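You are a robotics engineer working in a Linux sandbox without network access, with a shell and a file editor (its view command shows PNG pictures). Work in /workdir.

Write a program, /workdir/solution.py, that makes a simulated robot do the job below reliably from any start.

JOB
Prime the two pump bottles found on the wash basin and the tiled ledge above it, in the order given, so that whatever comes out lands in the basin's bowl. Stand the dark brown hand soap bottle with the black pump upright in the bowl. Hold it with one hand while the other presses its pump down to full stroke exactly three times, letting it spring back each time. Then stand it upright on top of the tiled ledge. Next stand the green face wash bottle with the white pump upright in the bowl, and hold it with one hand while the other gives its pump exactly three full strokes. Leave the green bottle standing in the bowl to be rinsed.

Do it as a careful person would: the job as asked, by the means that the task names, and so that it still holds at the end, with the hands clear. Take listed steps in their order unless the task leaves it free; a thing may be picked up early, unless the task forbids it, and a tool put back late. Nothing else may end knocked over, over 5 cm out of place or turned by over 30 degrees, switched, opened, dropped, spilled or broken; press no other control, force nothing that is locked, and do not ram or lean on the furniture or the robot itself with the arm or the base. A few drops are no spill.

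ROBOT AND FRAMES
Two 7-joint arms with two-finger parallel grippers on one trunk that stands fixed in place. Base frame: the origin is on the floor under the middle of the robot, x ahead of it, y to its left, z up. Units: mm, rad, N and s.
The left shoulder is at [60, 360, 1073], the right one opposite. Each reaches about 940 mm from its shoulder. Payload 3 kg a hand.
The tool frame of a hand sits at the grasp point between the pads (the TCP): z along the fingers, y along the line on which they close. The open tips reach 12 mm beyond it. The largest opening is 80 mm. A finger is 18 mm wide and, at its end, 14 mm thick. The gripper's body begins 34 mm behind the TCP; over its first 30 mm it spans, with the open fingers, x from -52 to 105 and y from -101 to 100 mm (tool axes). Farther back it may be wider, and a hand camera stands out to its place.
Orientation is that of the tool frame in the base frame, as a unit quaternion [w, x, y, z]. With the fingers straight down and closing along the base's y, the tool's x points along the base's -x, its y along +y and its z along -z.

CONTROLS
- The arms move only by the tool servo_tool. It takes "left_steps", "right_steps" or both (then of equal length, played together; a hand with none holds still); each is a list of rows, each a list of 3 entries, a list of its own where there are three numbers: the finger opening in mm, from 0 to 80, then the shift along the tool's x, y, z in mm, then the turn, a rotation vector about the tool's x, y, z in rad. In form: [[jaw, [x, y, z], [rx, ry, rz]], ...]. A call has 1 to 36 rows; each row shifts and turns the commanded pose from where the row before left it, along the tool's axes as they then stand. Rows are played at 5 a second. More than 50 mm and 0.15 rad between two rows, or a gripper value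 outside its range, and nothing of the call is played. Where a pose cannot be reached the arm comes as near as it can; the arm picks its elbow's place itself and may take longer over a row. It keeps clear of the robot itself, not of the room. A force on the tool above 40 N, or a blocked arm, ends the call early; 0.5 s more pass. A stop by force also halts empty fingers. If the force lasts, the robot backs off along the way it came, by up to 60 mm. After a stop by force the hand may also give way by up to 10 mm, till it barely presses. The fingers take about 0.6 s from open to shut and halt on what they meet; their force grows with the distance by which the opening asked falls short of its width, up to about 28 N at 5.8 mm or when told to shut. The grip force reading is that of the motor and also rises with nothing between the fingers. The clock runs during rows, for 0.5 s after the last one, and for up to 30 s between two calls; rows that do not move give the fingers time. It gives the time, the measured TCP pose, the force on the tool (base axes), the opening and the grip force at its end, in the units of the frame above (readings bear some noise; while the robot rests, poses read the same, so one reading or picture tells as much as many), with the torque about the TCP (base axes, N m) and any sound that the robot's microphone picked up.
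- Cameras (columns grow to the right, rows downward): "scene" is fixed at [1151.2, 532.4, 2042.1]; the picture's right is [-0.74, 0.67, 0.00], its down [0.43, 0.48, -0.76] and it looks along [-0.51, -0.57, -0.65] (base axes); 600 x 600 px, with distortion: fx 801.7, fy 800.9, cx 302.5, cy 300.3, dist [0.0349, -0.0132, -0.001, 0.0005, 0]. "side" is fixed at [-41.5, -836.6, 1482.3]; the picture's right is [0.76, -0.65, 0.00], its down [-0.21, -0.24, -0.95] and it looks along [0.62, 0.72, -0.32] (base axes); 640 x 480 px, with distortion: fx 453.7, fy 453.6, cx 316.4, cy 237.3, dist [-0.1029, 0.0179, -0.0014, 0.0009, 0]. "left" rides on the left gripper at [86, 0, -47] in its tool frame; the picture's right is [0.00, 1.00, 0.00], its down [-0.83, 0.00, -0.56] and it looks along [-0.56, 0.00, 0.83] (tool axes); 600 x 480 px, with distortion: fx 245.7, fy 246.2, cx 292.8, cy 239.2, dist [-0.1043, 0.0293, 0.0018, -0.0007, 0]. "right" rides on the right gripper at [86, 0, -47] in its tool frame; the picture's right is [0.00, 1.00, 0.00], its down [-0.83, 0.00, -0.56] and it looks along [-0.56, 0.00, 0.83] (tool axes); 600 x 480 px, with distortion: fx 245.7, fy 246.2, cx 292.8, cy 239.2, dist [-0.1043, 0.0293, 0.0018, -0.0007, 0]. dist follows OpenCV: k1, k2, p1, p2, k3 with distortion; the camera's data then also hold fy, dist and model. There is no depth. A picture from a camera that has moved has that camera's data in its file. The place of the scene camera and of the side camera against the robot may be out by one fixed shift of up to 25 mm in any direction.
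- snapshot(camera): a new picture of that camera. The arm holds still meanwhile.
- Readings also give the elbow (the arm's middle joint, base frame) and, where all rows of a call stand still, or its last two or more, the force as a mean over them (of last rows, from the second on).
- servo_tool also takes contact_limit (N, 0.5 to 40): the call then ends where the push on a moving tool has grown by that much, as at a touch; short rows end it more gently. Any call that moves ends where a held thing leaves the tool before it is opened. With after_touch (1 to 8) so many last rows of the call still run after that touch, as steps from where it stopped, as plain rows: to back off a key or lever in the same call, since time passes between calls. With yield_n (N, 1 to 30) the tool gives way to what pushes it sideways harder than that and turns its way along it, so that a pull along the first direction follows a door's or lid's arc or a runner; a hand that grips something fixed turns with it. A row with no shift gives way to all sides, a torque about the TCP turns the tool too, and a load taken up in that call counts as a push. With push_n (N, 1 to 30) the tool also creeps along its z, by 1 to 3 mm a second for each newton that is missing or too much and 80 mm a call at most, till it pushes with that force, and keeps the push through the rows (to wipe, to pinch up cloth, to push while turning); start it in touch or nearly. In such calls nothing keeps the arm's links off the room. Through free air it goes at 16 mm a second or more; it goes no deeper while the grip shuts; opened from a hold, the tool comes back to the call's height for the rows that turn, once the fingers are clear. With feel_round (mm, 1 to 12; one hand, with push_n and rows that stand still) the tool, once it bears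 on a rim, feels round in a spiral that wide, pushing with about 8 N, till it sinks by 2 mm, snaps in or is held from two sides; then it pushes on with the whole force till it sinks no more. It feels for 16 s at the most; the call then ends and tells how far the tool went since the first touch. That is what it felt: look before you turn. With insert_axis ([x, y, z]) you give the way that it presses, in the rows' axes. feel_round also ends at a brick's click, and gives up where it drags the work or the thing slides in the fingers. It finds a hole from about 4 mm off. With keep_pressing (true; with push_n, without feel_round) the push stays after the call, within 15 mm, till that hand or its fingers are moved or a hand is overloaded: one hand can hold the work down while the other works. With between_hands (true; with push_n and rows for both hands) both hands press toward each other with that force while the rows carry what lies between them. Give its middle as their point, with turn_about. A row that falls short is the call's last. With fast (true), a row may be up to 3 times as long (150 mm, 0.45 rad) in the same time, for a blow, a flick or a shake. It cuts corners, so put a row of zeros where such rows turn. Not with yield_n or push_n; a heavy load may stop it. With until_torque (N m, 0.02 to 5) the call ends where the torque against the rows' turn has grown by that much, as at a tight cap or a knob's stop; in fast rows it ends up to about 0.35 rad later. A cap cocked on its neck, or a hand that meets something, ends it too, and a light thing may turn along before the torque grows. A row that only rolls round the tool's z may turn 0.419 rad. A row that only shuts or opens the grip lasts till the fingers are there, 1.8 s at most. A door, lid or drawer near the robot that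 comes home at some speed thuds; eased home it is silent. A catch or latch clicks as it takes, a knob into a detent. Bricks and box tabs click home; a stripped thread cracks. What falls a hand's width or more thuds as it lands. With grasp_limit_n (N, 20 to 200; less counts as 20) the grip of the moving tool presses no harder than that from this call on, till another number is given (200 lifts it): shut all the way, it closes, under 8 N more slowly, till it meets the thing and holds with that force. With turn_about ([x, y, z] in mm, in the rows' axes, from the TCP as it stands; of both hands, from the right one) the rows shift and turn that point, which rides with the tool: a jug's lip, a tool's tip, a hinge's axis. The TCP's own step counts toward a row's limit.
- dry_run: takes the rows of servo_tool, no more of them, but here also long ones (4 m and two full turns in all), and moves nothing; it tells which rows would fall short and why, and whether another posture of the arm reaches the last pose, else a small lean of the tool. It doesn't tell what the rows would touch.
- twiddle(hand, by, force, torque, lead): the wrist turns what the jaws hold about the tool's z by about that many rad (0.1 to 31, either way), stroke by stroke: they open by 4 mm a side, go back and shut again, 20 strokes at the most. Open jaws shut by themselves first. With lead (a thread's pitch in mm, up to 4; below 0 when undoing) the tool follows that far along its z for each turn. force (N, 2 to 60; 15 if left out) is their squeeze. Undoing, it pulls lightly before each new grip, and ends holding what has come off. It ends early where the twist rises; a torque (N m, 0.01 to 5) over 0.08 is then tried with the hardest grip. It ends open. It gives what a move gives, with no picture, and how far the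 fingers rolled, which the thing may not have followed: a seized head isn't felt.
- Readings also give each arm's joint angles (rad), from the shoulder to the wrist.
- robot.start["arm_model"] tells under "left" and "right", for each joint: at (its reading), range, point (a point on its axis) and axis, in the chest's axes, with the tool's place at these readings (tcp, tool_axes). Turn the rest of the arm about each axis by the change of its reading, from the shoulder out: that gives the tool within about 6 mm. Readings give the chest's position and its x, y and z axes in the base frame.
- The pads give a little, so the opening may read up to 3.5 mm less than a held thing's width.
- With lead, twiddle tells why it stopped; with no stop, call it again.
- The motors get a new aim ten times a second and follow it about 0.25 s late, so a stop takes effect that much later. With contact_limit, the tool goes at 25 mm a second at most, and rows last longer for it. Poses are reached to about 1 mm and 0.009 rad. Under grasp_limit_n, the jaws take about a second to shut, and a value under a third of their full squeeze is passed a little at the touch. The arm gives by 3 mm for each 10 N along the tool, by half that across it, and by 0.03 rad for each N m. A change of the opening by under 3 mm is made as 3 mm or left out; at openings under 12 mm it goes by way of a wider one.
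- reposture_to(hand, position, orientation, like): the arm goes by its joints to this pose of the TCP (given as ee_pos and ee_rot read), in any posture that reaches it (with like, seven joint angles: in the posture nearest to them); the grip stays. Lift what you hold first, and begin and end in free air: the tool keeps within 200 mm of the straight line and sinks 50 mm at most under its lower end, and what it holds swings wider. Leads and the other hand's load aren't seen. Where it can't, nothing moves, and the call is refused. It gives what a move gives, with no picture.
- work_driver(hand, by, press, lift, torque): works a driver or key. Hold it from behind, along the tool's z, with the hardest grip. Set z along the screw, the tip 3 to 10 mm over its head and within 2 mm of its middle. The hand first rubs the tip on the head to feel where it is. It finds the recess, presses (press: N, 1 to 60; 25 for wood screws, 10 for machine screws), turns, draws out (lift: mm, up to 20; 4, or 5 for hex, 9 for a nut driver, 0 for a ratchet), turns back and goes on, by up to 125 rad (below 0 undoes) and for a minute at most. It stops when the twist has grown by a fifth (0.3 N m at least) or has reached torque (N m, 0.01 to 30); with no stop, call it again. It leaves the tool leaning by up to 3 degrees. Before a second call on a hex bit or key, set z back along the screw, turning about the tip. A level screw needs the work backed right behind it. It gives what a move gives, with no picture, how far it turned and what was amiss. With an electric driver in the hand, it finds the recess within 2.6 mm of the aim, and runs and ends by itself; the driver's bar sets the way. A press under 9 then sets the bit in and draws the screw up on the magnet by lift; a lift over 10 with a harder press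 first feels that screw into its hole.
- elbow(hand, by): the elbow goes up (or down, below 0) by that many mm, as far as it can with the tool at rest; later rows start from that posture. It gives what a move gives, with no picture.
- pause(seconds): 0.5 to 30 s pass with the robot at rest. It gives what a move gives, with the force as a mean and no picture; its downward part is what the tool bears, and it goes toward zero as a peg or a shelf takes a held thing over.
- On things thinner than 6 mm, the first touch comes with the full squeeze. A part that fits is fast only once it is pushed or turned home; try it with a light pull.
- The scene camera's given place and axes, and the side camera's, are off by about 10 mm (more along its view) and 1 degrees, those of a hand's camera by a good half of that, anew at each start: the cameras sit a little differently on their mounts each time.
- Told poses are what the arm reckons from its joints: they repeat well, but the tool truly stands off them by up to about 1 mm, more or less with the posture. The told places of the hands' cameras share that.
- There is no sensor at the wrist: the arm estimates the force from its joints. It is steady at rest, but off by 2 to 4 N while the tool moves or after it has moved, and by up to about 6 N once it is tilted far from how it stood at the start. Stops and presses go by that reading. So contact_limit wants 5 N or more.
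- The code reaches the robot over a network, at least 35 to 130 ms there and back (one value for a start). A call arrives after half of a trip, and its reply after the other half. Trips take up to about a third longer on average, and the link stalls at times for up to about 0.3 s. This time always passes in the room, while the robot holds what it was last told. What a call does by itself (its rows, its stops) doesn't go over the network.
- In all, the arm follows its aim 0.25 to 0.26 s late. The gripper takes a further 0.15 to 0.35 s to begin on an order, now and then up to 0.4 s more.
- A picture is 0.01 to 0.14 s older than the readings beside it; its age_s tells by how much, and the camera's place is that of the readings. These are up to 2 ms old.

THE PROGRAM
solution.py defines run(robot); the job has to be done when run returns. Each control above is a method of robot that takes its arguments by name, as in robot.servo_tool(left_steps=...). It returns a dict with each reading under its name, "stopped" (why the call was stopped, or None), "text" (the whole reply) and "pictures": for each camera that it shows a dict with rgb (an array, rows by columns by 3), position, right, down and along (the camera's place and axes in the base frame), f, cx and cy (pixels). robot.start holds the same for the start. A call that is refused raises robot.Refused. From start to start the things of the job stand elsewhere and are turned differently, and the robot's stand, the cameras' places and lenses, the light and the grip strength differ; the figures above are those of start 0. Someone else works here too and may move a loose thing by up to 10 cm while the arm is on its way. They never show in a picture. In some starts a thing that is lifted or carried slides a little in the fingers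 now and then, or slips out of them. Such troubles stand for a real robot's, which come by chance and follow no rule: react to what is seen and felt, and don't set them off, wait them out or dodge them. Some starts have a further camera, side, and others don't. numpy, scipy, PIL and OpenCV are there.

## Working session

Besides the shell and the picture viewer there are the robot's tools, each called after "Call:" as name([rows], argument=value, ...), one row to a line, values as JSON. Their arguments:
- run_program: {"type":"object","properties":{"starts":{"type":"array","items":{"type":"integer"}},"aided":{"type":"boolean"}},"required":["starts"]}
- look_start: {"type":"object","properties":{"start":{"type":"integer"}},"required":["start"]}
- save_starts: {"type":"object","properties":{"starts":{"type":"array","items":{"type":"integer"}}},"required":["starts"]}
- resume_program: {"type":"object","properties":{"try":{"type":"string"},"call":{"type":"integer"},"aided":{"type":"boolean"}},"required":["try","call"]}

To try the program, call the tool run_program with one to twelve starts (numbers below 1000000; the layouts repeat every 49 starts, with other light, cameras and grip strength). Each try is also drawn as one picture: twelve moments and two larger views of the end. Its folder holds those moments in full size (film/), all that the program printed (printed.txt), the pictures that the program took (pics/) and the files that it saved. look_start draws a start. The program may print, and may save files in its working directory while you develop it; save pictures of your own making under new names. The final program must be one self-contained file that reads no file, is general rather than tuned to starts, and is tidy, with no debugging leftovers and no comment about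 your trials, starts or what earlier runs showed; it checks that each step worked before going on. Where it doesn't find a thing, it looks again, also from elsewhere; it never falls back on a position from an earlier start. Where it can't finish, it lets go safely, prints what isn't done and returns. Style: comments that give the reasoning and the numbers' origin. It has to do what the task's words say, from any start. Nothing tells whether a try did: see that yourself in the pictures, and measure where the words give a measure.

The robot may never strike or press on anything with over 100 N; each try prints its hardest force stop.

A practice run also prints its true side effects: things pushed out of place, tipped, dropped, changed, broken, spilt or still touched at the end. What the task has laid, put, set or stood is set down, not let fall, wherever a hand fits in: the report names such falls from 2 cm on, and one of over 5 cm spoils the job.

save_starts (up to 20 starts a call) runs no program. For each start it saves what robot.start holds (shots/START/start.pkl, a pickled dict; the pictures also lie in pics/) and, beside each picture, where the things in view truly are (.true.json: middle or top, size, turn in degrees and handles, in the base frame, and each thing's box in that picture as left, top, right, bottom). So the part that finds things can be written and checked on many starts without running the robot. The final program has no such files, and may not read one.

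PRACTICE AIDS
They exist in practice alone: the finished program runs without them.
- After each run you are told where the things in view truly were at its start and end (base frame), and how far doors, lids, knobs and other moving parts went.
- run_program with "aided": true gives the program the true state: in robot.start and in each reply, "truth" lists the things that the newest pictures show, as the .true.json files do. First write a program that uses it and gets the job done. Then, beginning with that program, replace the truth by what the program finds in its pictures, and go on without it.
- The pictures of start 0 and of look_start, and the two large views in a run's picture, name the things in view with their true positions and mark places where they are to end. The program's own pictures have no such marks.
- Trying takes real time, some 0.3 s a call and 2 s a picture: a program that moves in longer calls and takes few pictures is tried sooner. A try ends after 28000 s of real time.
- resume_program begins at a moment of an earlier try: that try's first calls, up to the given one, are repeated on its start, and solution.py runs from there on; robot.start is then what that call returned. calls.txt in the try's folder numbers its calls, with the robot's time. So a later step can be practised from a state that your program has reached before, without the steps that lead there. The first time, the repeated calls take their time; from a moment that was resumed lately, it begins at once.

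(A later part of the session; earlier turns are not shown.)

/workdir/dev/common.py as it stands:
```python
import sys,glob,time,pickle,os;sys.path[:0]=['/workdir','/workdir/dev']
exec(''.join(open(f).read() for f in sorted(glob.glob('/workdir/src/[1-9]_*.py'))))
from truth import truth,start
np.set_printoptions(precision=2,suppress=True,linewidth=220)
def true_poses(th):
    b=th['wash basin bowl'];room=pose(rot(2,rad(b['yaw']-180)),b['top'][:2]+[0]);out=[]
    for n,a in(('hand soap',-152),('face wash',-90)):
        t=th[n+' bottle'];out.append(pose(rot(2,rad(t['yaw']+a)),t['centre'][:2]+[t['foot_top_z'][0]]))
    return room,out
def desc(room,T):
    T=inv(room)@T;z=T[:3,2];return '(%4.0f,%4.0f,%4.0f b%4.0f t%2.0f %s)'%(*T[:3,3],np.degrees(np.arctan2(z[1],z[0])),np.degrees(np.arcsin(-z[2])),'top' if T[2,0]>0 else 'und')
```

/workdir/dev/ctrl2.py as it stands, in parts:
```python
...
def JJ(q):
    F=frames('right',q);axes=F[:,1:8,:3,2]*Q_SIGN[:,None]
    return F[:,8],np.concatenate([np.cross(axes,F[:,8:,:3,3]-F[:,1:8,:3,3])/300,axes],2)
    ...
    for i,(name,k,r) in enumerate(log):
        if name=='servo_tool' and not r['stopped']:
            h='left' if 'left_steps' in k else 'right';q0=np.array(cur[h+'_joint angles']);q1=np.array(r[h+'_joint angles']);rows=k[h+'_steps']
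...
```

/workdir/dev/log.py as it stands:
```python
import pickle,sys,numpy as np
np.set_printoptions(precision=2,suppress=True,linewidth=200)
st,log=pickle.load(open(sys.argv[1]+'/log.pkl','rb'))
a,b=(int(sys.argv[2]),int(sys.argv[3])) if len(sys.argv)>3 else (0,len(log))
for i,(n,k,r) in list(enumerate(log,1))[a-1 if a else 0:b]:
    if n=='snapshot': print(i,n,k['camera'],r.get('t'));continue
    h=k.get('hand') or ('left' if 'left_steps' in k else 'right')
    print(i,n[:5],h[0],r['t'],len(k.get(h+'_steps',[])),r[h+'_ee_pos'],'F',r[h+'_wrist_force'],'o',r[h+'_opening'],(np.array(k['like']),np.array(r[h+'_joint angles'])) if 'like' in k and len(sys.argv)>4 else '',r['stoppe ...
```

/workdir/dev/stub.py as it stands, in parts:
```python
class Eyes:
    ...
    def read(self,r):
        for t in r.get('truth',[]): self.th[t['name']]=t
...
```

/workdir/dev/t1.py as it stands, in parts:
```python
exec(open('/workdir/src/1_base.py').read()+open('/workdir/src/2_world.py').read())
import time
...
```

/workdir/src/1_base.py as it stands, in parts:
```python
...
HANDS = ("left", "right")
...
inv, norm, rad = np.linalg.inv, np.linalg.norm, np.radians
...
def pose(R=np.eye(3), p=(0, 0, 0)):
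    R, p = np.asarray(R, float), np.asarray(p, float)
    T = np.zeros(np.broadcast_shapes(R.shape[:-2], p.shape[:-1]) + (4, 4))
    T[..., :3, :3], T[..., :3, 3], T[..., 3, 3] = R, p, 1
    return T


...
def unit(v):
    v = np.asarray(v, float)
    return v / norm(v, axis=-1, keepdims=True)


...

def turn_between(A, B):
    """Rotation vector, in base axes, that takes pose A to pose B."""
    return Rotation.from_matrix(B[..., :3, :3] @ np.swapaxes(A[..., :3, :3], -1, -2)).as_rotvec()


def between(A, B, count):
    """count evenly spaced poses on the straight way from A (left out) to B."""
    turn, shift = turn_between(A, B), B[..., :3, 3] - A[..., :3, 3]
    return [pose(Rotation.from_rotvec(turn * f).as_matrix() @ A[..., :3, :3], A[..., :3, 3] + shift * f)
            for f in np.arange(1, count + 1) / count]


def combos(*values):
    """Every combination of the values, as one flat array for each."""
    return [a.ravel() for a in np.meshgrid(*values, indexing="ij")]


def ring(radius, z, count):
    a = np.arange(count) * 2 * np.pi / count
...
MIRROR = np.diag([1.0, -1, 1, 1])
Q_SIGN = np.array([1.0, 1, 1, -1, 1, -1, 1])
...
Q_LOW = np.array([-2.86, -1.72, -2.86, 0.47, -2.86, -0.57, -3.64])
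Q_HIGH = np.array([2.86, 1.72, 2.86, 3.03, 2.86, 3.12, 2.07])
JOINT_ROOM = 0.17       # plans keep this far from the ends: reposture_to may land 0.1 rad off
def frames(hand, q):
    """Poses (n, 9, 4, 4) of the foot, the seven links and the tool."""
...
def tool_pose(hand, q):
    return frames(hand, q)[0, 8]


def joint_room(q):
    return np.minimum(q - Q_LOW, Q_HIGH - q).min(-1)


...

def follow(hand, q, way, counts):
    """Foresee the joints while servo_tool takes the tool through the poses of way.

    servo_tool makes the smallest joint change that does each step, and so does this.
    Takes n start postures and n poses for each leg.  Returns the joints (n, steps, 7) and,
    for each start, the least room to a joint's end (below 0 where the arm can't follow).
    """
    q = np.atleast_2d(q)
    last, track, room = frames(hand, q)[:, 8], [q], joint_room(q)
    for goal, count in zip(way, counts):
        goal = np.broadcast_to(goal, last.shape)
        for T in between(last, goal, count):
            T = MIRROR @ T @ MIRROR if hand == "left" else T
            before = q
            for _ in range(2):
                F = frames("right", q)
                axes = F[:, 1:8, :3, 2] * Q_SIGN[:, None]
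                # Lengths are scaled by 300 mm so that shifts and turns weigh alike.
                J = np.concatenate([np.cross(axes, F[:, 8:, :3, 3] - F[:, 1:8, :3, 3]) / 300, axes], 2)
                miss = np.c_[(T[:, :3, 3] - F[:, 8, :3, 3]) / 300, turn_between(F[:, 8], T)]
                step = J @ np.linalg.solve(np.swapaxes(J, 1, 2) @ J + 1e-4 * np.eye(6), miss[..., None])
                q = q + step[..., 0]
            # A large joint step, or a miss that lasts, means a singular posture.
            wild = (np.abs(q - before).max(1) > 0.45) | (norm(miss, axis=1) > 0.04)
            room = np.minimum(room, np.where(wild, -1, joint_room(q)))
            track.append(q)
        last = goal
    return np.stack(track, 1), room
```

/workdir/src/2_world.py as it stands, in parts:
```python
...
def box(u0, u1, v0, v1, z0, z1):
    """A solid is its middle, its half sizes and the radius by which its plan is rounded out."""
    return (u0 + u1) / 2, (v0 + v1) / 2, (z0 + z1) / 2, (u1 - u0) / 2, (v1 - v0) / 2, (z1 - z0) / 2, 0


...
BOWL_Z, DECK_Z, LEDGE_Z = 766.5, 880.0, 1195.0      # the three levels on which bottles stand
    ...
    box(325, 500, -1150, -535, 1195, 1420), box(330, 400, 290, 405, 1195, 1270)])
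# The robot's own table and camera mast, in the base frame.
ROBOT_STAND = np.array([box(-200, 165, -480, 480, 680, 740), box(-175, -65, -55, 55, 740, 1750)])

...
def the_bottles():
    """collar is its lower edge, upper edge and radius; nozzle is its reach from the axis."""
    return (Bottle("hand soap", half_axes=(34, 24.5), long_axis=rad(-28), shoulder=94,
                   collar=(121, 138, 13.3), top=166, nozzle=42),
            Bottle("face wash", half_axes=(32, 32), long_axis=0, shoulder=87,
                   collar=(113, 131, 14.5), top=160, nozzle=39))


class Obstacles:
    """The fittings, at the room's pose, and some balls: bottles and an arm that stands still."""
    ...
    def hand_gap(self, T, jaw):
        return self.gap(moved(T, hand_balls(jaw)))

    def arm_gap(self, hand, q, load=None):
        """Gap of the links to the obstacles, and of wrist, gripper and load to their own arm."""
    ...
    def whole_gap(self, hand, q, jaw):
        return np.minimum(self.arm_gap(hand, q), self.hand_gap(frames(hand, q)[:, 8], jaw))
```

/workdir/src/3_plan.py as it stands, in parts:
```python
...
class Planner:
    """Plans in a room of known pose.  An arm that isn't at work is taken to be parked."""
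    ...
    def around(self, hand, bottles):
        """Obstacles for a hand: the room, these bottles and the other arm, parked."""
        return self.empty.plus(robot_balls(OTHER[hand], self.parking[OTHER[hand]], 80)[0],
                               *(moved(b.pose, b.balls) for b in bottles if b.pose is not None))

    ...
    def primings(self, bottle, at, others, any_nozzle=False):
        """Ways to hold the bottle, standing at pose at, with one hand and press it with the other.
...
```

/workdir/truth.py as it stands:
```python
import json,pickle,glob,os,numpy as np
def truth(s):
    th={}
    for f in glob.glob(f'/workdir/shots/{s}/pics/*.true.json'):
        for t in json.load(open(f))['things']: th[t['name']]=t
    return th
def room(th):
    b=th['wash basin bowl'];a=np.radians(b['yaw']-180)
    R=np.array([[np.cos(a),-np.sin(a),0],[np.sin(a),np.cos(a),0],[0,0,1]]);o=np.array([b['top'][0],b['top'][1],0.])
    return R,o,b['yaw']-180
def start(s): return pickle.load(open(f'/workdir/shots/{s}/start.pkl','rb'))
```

```bash
cd /workdir; python3 dev/log.py runs/011_start2 21 25 | cut -c1-200; python3 dev/ctrl2.py runs/011_start2; python3 - <<'E'
import sys;sys.path.insert(0,'dev')
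from common import *
st,log=pickle.load(open('runs/011_start2/log.pkl','rb'));room,_=true_poses(truth(2));ob=Obstacles(room)
for i,(n,k,r) in enumerate(log):
    if r['stopped']:
        print(r['text']);q=np.array(r['left_joint angles']);F=frames('left',q);print(ob.arm_gap('left',q),ob.hand_gap(F[:,8],80),(inv(room)@F[0])[:,:3,3].round(),F[0,8],np.array(log[i-1][2]['left_joint angles']),k['left_steps'][0],len(k['left_steps']))
E
```

```text
21 servo l 72.3 12 [-159.3, 317.0, 1583.6] F [-1.3, -1.6, -0.4] o 79.9  
22 servo l 78.5 24 [-604.0, 153.5, 1536.3] F [-0.7, -3.2, 0.0] o 79.9  
23 servo l 80.3 6 [-595.0, 250.5, 1495.4] F [-1.2, -1.0, 1.5] o 79.9  
24 servo l 85.3 24 [-520.2, -54.9, 1246.4] F [2.3, 2.1, 0.8] o 79.7  stopped in row 21 (left hand): the force on the tool passed its limit at 56 N (the readings are from after the stop); the commanded
25 servo l 90.8 24 [-420.0, 278.1, 1583.4] F [-1.3, -1.2, -0.3] o 79.9  
1 l 12 dq 0.44 room 0.45 null err [-0.029 -0.028 -0.028] g -0.46 dt 0.6
2 l 12 dq 1.02 room 0.66 null err [-0.007 -0.014 -0.019] g -0.06 dt 0.9
3 l 24 dq 1.73 room 0.62 null err [0.041 0.042 0.042] g -1.03 dt 0.7
4 l 24 dq 0.75 room 0.40 null err [-0.002 -0.001 -0.001] g -1.66 dt 0.6
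7 l 6 dq 0.48 room 0.42 null err [-0.006 -0.006 -0.006] g -1.59 dt 0.7
9 l 24 dq 1.73 room 0.47 null err [0.018 0.016 0.015] g -0.95 dt 0.8
11 l 24 dq 1.28 room 0.30 null err [-0.021 -0.026 -0.029] g -0.61 dt 0.9
12 l 12 dq 0.58 room 0.30 null err [ 0.002  0.001 -0.   ] g -1.00 dt 1.4
13 l 24 dq 0.95 room 0.33 null err [-0.003 -0.002 -0.001] g 1.44 dt 1.4
14 l 12 dq 0.72 room 0.34 null err [-0.054 -0.054 -0.055] g 1.62 dt 0.9
15 l 12 dq 0.78 room 0.60 null err [-0.006 -0.007 -0.008] g -2.15 dt 1.4
16 l 24 dq 1.13 room 0.48 null err [-0.    -0.005 -0.007] g -1.35 dt 0.7
20 l 6 dq 0.38 room 0.48 null err [-0.008 -0.005 -0.002] g -1.45 dt 0.6
21 l 12 dq 0.65 room 0.51 null err [-0.004 -0.01  -0.015] g -0.25 dt 0.7
22 l 24 dq 1.60 room 0.56 null err [0.022 0.025 0.027] g 1.04 dt 1.4
25 l 24 dq 1.14 room 0.28 null err [0.041 0.05  0.059] g 0.25 dt 0.7
26 r 12 dq 0.51 room 0.30 null err [0.038 0.041 0.044] g -1.43 dt 0.6
27 r 6 dq 0.37 room 0.32 null err [-0.034 -0.035 -0.036] g -1.04 dt 0.7
28 r 6 dq 0.36 room 0.69 null err [-0.037 -0.035 -0.034] g -0.78 dt 0.7
30 r 12 dq 0.69 room 0.94 null err [0.103 0.103 0.103] g -0.87 dt 1.4
31 r 24 dq 1.20 room 0.32 null err [0.003 0.005 0.007] g -0.19 dt 0.6
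32 r 6 dq 0.36 room 0.32 null err [ 0.    -0.001 -0.002] g -0.20 dt 0.8
33 r 6 dq 0.39 room 0.63 null err [-0.005 -0.002 -0.001] g -0.51 dt 1.3
34 r 12 dq 1.09 room 0.81 null err [0.015 0.014 0.012] g -1.01 dt 0.7
35 r 6 dq 0.49 room 0.81 null err [0.027 0.035 0.041] g 1.26 dt 0.6
39 r 24 dq 1.75 room 0.68 null err [-0.057 -0.045 -0.038] g -1.19 dt 0.9
40 r 6 dq 0.36 room 0.68 null err [0.008 0.005 0.004] g -1.27 dt 1.4
41 r 12 dq 1.14 room 0.73 null err [ 0.001 -0.003 -0.006] g -1.26 dt 0.6
43 r 12 dq 0.86 room 0.89 null err [0.034 0.036 0.037] g -1.34 dt 0.6
45 r 24 dq 0.99 room 0.98 null err [-0.006 -0.015 -0.02 ] g -0.96 dt 0.7
47 r 12 dq 0.54 room 0.98 null err [0.017 0.016 0.015] g -1.31 dt 0.6
48 r 12 dq 0.68 room 1.01 null err [-0.001  0.002  0.004] g -1.42 dt 1.4
49 r 24 dq 1.26 room 0.73 null err [0.038 0.034 0.031] g -0.81 dt 0.8
50 r 24 dq 1.25 room 0.58 null err [-0.06  -0.085 -0.106] g -0.92 dt 0.6
51 r 12 dq 0.73 room 0.58 null err [0.048 0.052 0.054] g 0.74 dt 0.7
52 r 6 dq 0.72 room 0.57 null err [0.17  0.173 0.175] g -0.72 dt 0.8
t: 85.3
left_ee_pos: [-520.2, -54.9, 1246.4]
left_ee_rot: [-0.307, 0.133, 0.879, -0.339]
left_wrist_force: [2.3, 2.1, 0.8]
left_wrist_torque: [-0.25, 0.41, -0.06]
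left_opening: 79.7
left_grasp_force: 0.2
left_joint angles: [0.623, -1.121, 1.326, 1.785, 1.658, 0.911, 1.419]
left_elbow: [-211.1, 456.0, 1228.0]
right_ee_pos: [143.2, -336.0, 1635.3]
right_ee_rot: [0.304, -0.32, 0.894, 0.072]
right_wrist_force: [-0.7, -1.3, -1.4]
right_wrist_torque: [0.19, -0.23, 0.13]
right_opening: 79.9
right_grasp_force: 0.1
right_joint angles: [1.314, -0.738, 0.084, 1.042, -0.532, 2.297, 0.234]
right_elbow: [15.0, -505.0, 1362.1]
left joints allow a turn about the tool's z of: [5.061, -0.524]
right joints allow a turn about the tool's z of: [2.793, -4.189]
chest position: [0.2, 0.2, 1073.1]
chest axes: [[1.0, -0.0001, -0.0002], [0.0001, 1.0, -0.0002], [0.0002, 0.0002, 1.0]]
stops so far: 1, the hardest at 56 N
stopped in row 21 (left hand): the force on the tool passed its limit at 56 N (the readings are from after the stop); the commanded pose is now the measured one
[136.21] [250.22] [[-300.  355.  740.]
 [-300.  355. 1073.]
 [-300.  355. 1073.]
 [-531.  521. 1210.]
 [-571.  451. 1228.]
 [-759.  117. 1314.]
 [-759.  117. 1314.]
 [-751.   47. 1367.]
 [-881.  -60. 1247.]] [[  -0.78    0.03   -0.63 -521.06]
 [   0.44    0.73   -0.52  -54.58]
 [   0.45   -0.68   -0.58 1246.51]
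 [   0.      0.      0.      1.  ]] [ 1.04 -1.11  1.02  1.71  2.31  0.98  0.34] [80.0, [-14.787435931599408, 16.012494448680172, -4.699801331398476], [-0.027021983930999225, -0.04387987345300241, -0.04852847797355462]] 24
```

View /workdir/runs/011_start2/film.png

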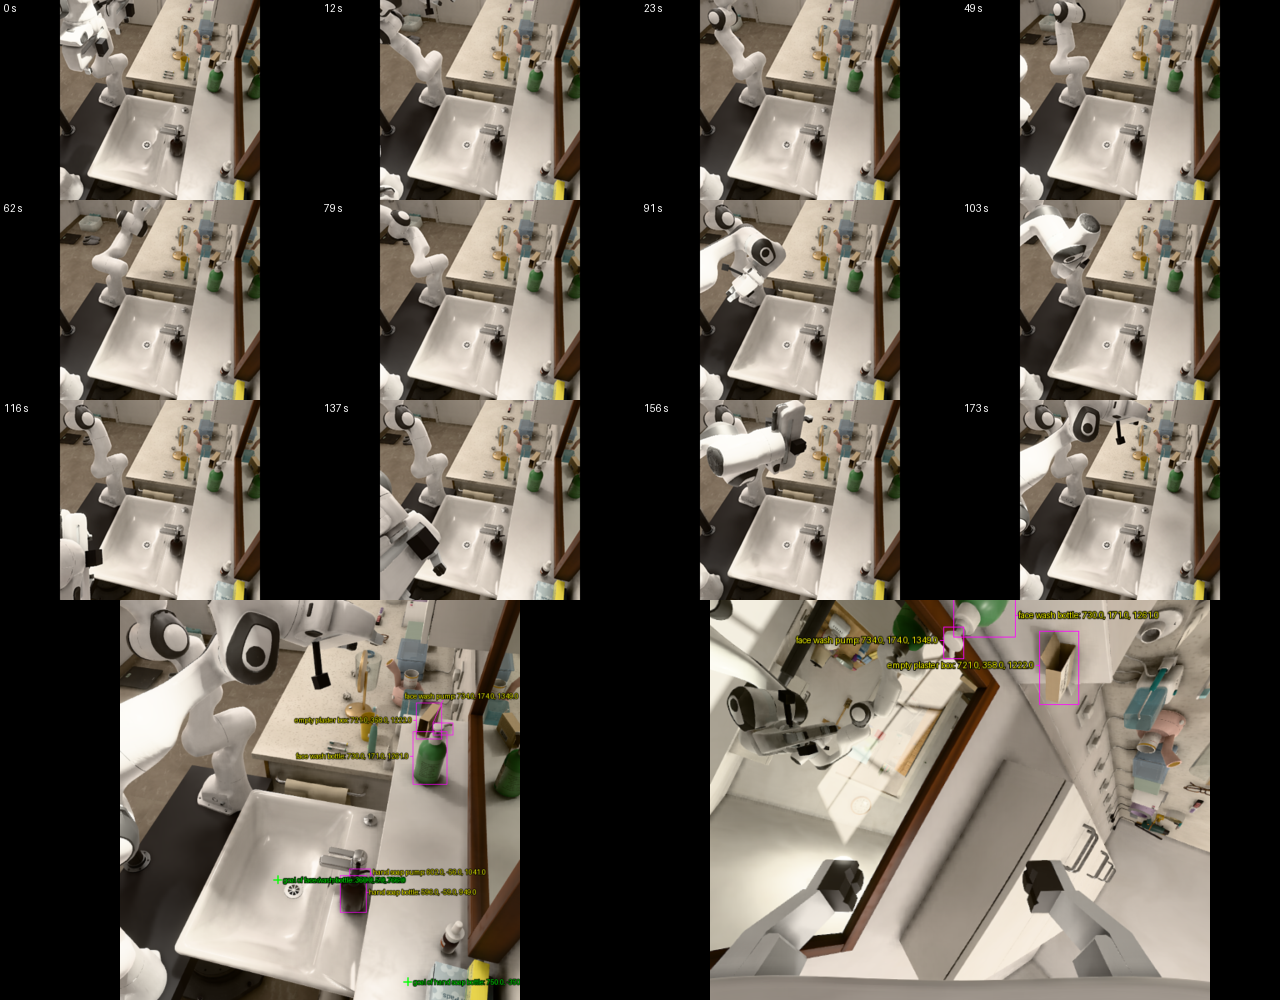

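```bash
cd /workdir; cat > dev/ctrl3.py <<'E'
import sys;runs=sys.argv[1:];sys.argv=sys.argv[:1]
from ctrl2 import *
D=[]
for run in runs:
    st,log=pickle.load(open(run+'/log.pkl','rb'));cur=dict(st)
    for i,(name,k,r) in enumerate(log):
        if name=='servo_tool' and not r['stopped']:
          for h in HANDS:
            if h+'_steps' not in k: continue
            q0=np.array(cur[h+'_joint angles']);q1=np.array(r[h+'_joint angles']);rows=k[h+'_steps']
            if np.abs(q1-q0).max()>.2:
                T=[tool_pose(h,q0)]
                for j,s,rv in rows: T+=between(T[-1],T[-1]@pose(Rotation.from_rotvec(rv).as_matrix(),s),2)
                T=np.array(T[1:]+[T[-1]]*(73-len(T)))
                D.append((q0,q1,MIRROR@T@MIRROR if h=='left' else T,2*len(rows),h,i+1,r['t']-cur['t']-len(rows)/5))
        cur.update(r)
Q0,Q1,TT,N=[np.array([d[i] for d in D]) for i in range(4)];print(len(D))
def null(J):
    n=np.stack([(-1)**i*np.linalg.det(np.delete(J,i,1)) for i in range(7)],1);return unit(n)
mid=(Q_LOW+Q_HIGH)/2
def run_(w=np.ones(7),feats=None):
    q=Q0.copy();acc=[];
    for t in range(72):
        G=TT[:,t];live=(t<N);qb=q
        for _ in range(2):
            X,J=JJ(q);e=np.c_[(G[:,:3,3]-X[:,:3,3])/300,turn_between(X,G)];Jw=J*w[:,None]
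            q=q+(Jw@np.linalg.solve(np.swapaxes(J,1,2)@Jw+1e-6*np.eye(6),e[...,None]))[...,0]
        if feats: acc.append(feats(null(J),q,q-qb,live))
    return q,null(JJ(q)[1]),np.sum(acc,0)
def fe(n,q,dq,live):
    L=live[:,None]*1.;s=norm(dq,axis=1)[:,None]
    return np.c_[n*dq, L*n*(mid-q), L*n, s*n*(mid-q), s*n, L*(n*(Q0-q)).sum(1)[:,None], s*(n*(Q0-q)).sum(1)[:,None]]
q,n,A=run_(feats=fe);y=(n*(Q1-q)).sum(1);print('std',y.std())
for name,c in dict(weights=range(7),timepull=range(7,21),timepull0=range(7,14),distpull=range(21,35),distpull0=range(21,28),start=[35],start2=[36],all=range(37)).items():
    a=A[:,list(c)];x=np.linalg.lstsq(a,y,rcond=None)[0];print(name,(a@x-y).std().round(3),x)
for i in np.argsort(-np.abs(y))[:10]: print(D[i][4:],'%.2f'%y[i],Q0[i].round(2),Q1[i].round(2))
E
python3 dev/ctrl3.py runs/006_start2 runs/011_start2 runs/005_start48
```

```text
94
std 0.03716247929409697
weights 0.036 [0.286 0.349 0.335 0.171 0.309 0.319 0.28 ]
timepull 0.036 [ 0.001 -0.    -0.001 -0.003  0.001 -0.    -0.     0.001 -0.     0.001  0.    -0.     0.001 -0.002]
timepull0 0.037 [ 0.     0.001  0.     0.001  0.    -0.    -0.   ]
distpull 0.036 [ 0.025 -0.028 -0.02  -0.179  0.042  0.005 -0.004  0.035  0.007  0.019  0.047  0.002  0.048 -0.04 ]
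distpull0 0.037 [ 0.002  0.019  0.009  0.028  0.004 -0.    -0.004]
start 0.037 [-0.001]
start2 0.037 [-0.017]
all 0.033 [ 0.599  0.705  0.661  0.516  0.648  0.63   0.578  0.001  0.002 -0.007  0.015  0.001  0.004  0.    -0.002 -0.009 -0.001 -0.036 -0.003  0.001 -0.003 -0.029 -0.033  0.157 -0.683 -0.024 -0.1   -0.027  0.061  0.197  0.016
  0.813  0.073 -0.038  0.013  0.002 -0.02 ]
('right', 52, 0.8) 0.17 [ 1.05  0.08 -0.21  1.15 -0.59  0.74  0.58] [ 1.1   0.21 -0.29  1.04 -0.36  0.88 -0.13]
('left', 94, 0.5999999999999943) 0.12 [ 0.92  0.07  0.02  1.54 -1.22  1.49 -1.55] [ 0.81  0.41 -0.14  1.13 -1.09  1.08 -1.81]
('left', 93, 0.6000000000000112) -0.11 [ 1.05  0.4   0.    2.08 -0.66  1.75 -0.41] [ 0.92  0.07  0.02  1.54 -1.22  1.49 -1.55]
('right', 30, 1.3999999999999972) 0.10 [ 1.1  -0.11  0.13  1.57  0.29  2.17  0.44] [ 0.93 -0.2  -0.15  1.54  0.56  1.92  1.13]
('left', 110, 0.8000000000000056) 0.10 [ 1.44 -0.13 -0.26  2.19 -0.93  1.94 -0.82] [ 1.47  0.16 -0.36  2.16 -0.74  1.8  -0.62]
('right', 50, 0.6000000000000059) -0.09 [ 1.7  -0.65 -0.88  1.2   0.19  0.52 -0.2 ] [ 1.09  0.   -0.25  1.15 -0.16  0.01  1.04]
('right', 25, 0.7000000000000002) -0.08 [ 1.31 -0.74  0.08  1.04 -0.53  2.3   0.23] [ 1.05 -0.02 -0.13  1.55 -0.01  2.82  0.55]
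('left', 15, 0.6000000000000001) 0.06 [ 1.32  0.01 -0.32  2.16 -0.55  1.67 -0.59] [ 1.34  0.23 -0.37  2.26 -0.5   1.37 -0.51]
('left', 102, 0.599999999999983) -0.05 [ 1.42 -0.42 -0.58  1.9  -1.43  1.37 -1.67] [ 1.39 -0.11 -0.78  1.79 -1.33  1.08 -1.59]
('left', 14, 0.9000000000000044) 0.05 [ 1.13 -0.73 -0.85  0.8  -0.74  2.47  0.33] [ 1.46 -0.83 -0.75  1.07 -0.59  1.75  0.67]
```

```bash
cd /workdir; cp -r src dev/src_v1; python3 - <<'E'
import re
p='src/1_base.py';t=open(p).read()
i=t.index('def follow(')
t=t[:i]+'''def joint_step(q, miss):
    """Least joint change of the right arm for a tool step; 300 mm count as much as 1 rad."""
    F = frames("right", q)
    axes = F[:, 1:8, :3, 2] * Q_SIGN[:, None]
    J = np.concatenate([np.cross(axes, F[:, 8:, :3, 3] - F[:, 1:8, :3, 3]) / 300, axes], 2)
    miss = miss(F[:, 8]) if callable(miss) else miss
    return (J @ np.linalg.solve(np.swapaxes(J, 1, 2) @ J + 1e-4 * np.eye(6), miss[..., None]))[..., 0], miss


def follow(hand, q, way, counts):
    """Foresee the joints while servo_tool takes the tool straight from pose to pose of way.

    servo_tool makes the least joint change for each bit of the way; this does the same in
    counts steps to a leg, by the midpoint rule.  It takes n start postures and n poses for each
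    leg.  Returns the joints (n, steps, 7) and, for each start, the least room to a joint's end,
    which is below 0 where the arm can't follow.
    """
    if hand == "left":
        way = [MIRROR @ T @ MIRROR for T in way]
    q = np.array(np.broadcast_to(q, (len(way[0]), 7)))
    last, track, room = frames("right", q)[:, 8], [q], np.full(len(q), np.inf)
    for goal, count in zip(way, counts):
        for T in between(last, goal, count):
            q, live = q.copy(), np.nonzero(room > 0)[0]
            if len(live):
                here, J = jacobian(q[live])
                miss = np.c_[(T[live, :3, 3] - here[:, :3, 3]) / 300, turn_between(here, T[live])]
                first = least_change(J, miss)
                step = least_change(jacobian(q[live] + first / 2)[1], miss)
                q[live] += step
                # Near a singular posture the two guesses differ, or the joints have to race.
                wild = (norm(step - first, axis=1) > 0.12) | (norm(step, axis=1) > 5 * norm(miss, axis=1) + 0.02)
                room[live] = np.minimum(room[live], np.where(wild, -1, joint_room(q[live])))
            track.append(q)
        last = goal
    return np.stack(track, 1), room
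'''
i=t.index('def joint_step(');j=t.index('def follow(')
t=t[:i]+'''def jacobian(q):
    """The right tool's poses, and its motion (n, 7, 6) for each joint; 300 mm count as 1 rad."""
    F = frames("right", q)
    axes = F[:, 1:8, :3, 2] * Q_SIGN[:, None]
    return F[:, 8], np.concatenate([np.cross(axes, F[:, 8:, :3, 3] - F[:, 1:8, :3, 3]) / 300, axes], 2)


def least_change(J, motion):
    return (J @ np.linalg.solve(np.swapaxes(J, 1, 2) @ J + 1e-4 * np.eye(6), motion[..., None]))[..., 0]


'''+t[j:]
old=t[t.index('def turn_between('):t.index('def combos(')]
new='''def turn_between(A, B):
    """Rotation vector, in base axes, that takes pose A to pose B by less than half a turn."""
    R = B[..., :3, :3] @ np.swapaxes(A[..., :3, :3], -1, -2)
    axis = np.stack([R[..., 2, 1] - R[..., 1, 2], R[..., 0, 2] - R[..., 2, 0], R[..., 1, 0] - R[..., 0, 1]], -1)
    length = norm(axis, axis=-1, keepdims=True) + 1e-12
    return axis / length * np.arctan2(length, np.trace(R, axis1=-2, axis2=-1)[..., None] - 1)


def between(A, B, count):
    """count evenly spaced poses on the straight way from A (left out) to B."""
    turn = Rotation.from_rotvec(turn_between(A, B) / count).as_matrix()
    shift, poses = (B[..., :3, 3] - A[..., :3, 3]) / count, [A]
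    for _ in range(count):
        poses.append(pose(turn @ poses[-1][..., :3, :3], poses[-1][..., :3, 3] + shift))
    return poses[1:]


'''
t=t.replace(old,new);open(p,'w').write(t)
p='src/2_world.py';t=open(p).read()
t=t.replace('''# The robot's own table and camera mast, in the base frame.
ROBOT_STAND = np.array([box(-200, 165, -480, 480, 680, 740), box(-175, -65, -55, 55, 740, 1750)])''','''# In the base frame: the robot's own table and mast, and the room behind it, which no camera shows.
ROBOT_STAND = np.array([box(-200, 165, -480, 480, 680, 740), box(-175, -65, -55, 55, 740, 1750),
                        box(-2000, -330, -2000, 2000, 0, 2500)])''')
open(p,'w').write(t)
E
cat > dev/t5.py <<'E'
from common import *
# how near can servo-only paths from parking get to free IK postures?
s=int(sys.argv[1]);room,P=true_poses(truth(s));B=the_bottles()
for b,p in zip(B,P):b.pose=p
pl=Planner(room,np.random.default_rng(0));rng=pl.rng;print(pl.parking)
b=B[0];o=[B[1]]
for uv in ((-40,0),(-30,-55),(-30,55),(10,-80),(10,80)):
  ways=pl.primings(b,room@pose(p=(*uv,BOWL_Z)),o,True)
  for w in ways[:1]+ways[8:9]:
    for v in (w.hold,w.press):
      h=v.hand;n=400;q0=pl.parking[h];g=v.track[-1];t=time.time()
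      f=np.linspace(0,1,7)[1:,None,None];Q=q0+f*(g-q0)+np.sin(np.pi*f)*rng.normal(0,.5,(n,7))
      way=[frames(h,q)[:,8] for q in Q];tr,r=follow(h,q0,way,[4]*6);ok=r>JOINT_ROOM
      ob=pl.around(h,o);idx=np.nonzero(ok)[0];gap=ob.whole_gap(h,tr[idx].reshape(-1,7),80).reshape(len(idx),25).min(1) if len(idx) else np.zeros(0)
      d=np.abs(tr[idx[gap>25],-1]-g).max(1)
      print(uv,'m%.0f'%w.merit,h[0],desc(room,v.way[0])[15:],g.round(1),ok.sum(),len(d),np.sort(d)[:3],np.median(d) if len(d) else '','%.1fs'%(time.time()-t))
E
export OMP_NUM_THREADS=1; python3 dev/t5.py 2
```

```text
{'left': array([-1.22, -0.3 ,  0.  ,  1.7 ,  0.  ,  1.74, -0.8 ]), 'right': array([-1.22, -0.3 ,  0.  ,  1.7 ,  0.  ,  1.74, -0.8 ])}
(-40, 0) m117 r  b 120 t20 und) [ 1.7 -0.5 -1.2  2.7  1.   0.9 -2.3] 333 190 [0.57 0.58 0.68] 1.8377839671933165 0.7s
(-40, 0) m117 l  b -60 t55 und) [ 1.8 -0.9 -0.9  2.7 -1.1  0.7  0.7] 249 75 [1.18 1.36 1.39] 2.152672723679038 0.5s
(-30, -55) m122 l  b-100 t10 und) [ 1.3 -0.1 -0.8  2.8  1.8  1.2 -2.7] 307 81 [0.71 0.75 0.8 ] 1.3619343635279422 0.6s
(-30, -55) m122 r  b-120 t90 und) [ 2.1 -1.1 -0.9  2.5 -0.8  1.6 -2.6] 146 105 [1.   1.08 1.09] 1.4783491873208767 0.3s
(-30, 55) m120 r  b 100 t10 und) [-1.9  0.2  2.5  2.8  1.8  1.1 -2.7] 244 45 [1.24 1.37 1.39] 1.5992113915931276 0.5s
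(-30, 55) m120 l  b -60 t90 top) [ 2.1 -0.9 -0.9  2.6 -0.7  1.3 -2.5] 220 86 [1.15 1.15 1.16] 1.4562377577990295 0.4s
(-30, 55) m93 r  b 120 t10 top) [-1.4 -0.5  1.8  2.5  1.6  1.8  0.5] 315 153 [0.02 0.02 0.08] 0.9941914860027662 0.6s
(-30, 55) m93 l  b-120 t55 top) [-2.   0.7  2.6  2.7  0.3  1.   1.6] 303 8 [1.8  1.81 1.82] 1.8303555532311373 0.6s
(10, -80) m121 l  b -80 t10 und) [-1.2  0.5  1.7  2.8  2.2  0.8 -3.1] 14 0 []  0.1s
(10, -80) m121 r  b 120 t90 top) [-0.2 -0.7  0.9  2.4  0.6  1.3  1.4] 299 32 [0.01 0.02 0.04] 0.09869907673401596 0.6s
(10, 80) m120 r  b  80 t10 und) [-1.1  0.4  1.8  2.8  2.4  0.8 -3.2] 5 0 []  0.1s
(10, 80) m120 l  b-120 t90 top) [-0.1 -0.8  0.9  2.6  0.7  1.2  1.4] 284 3 [0.04 0.05 0.12] 0.051213233160173385 0.5s
```

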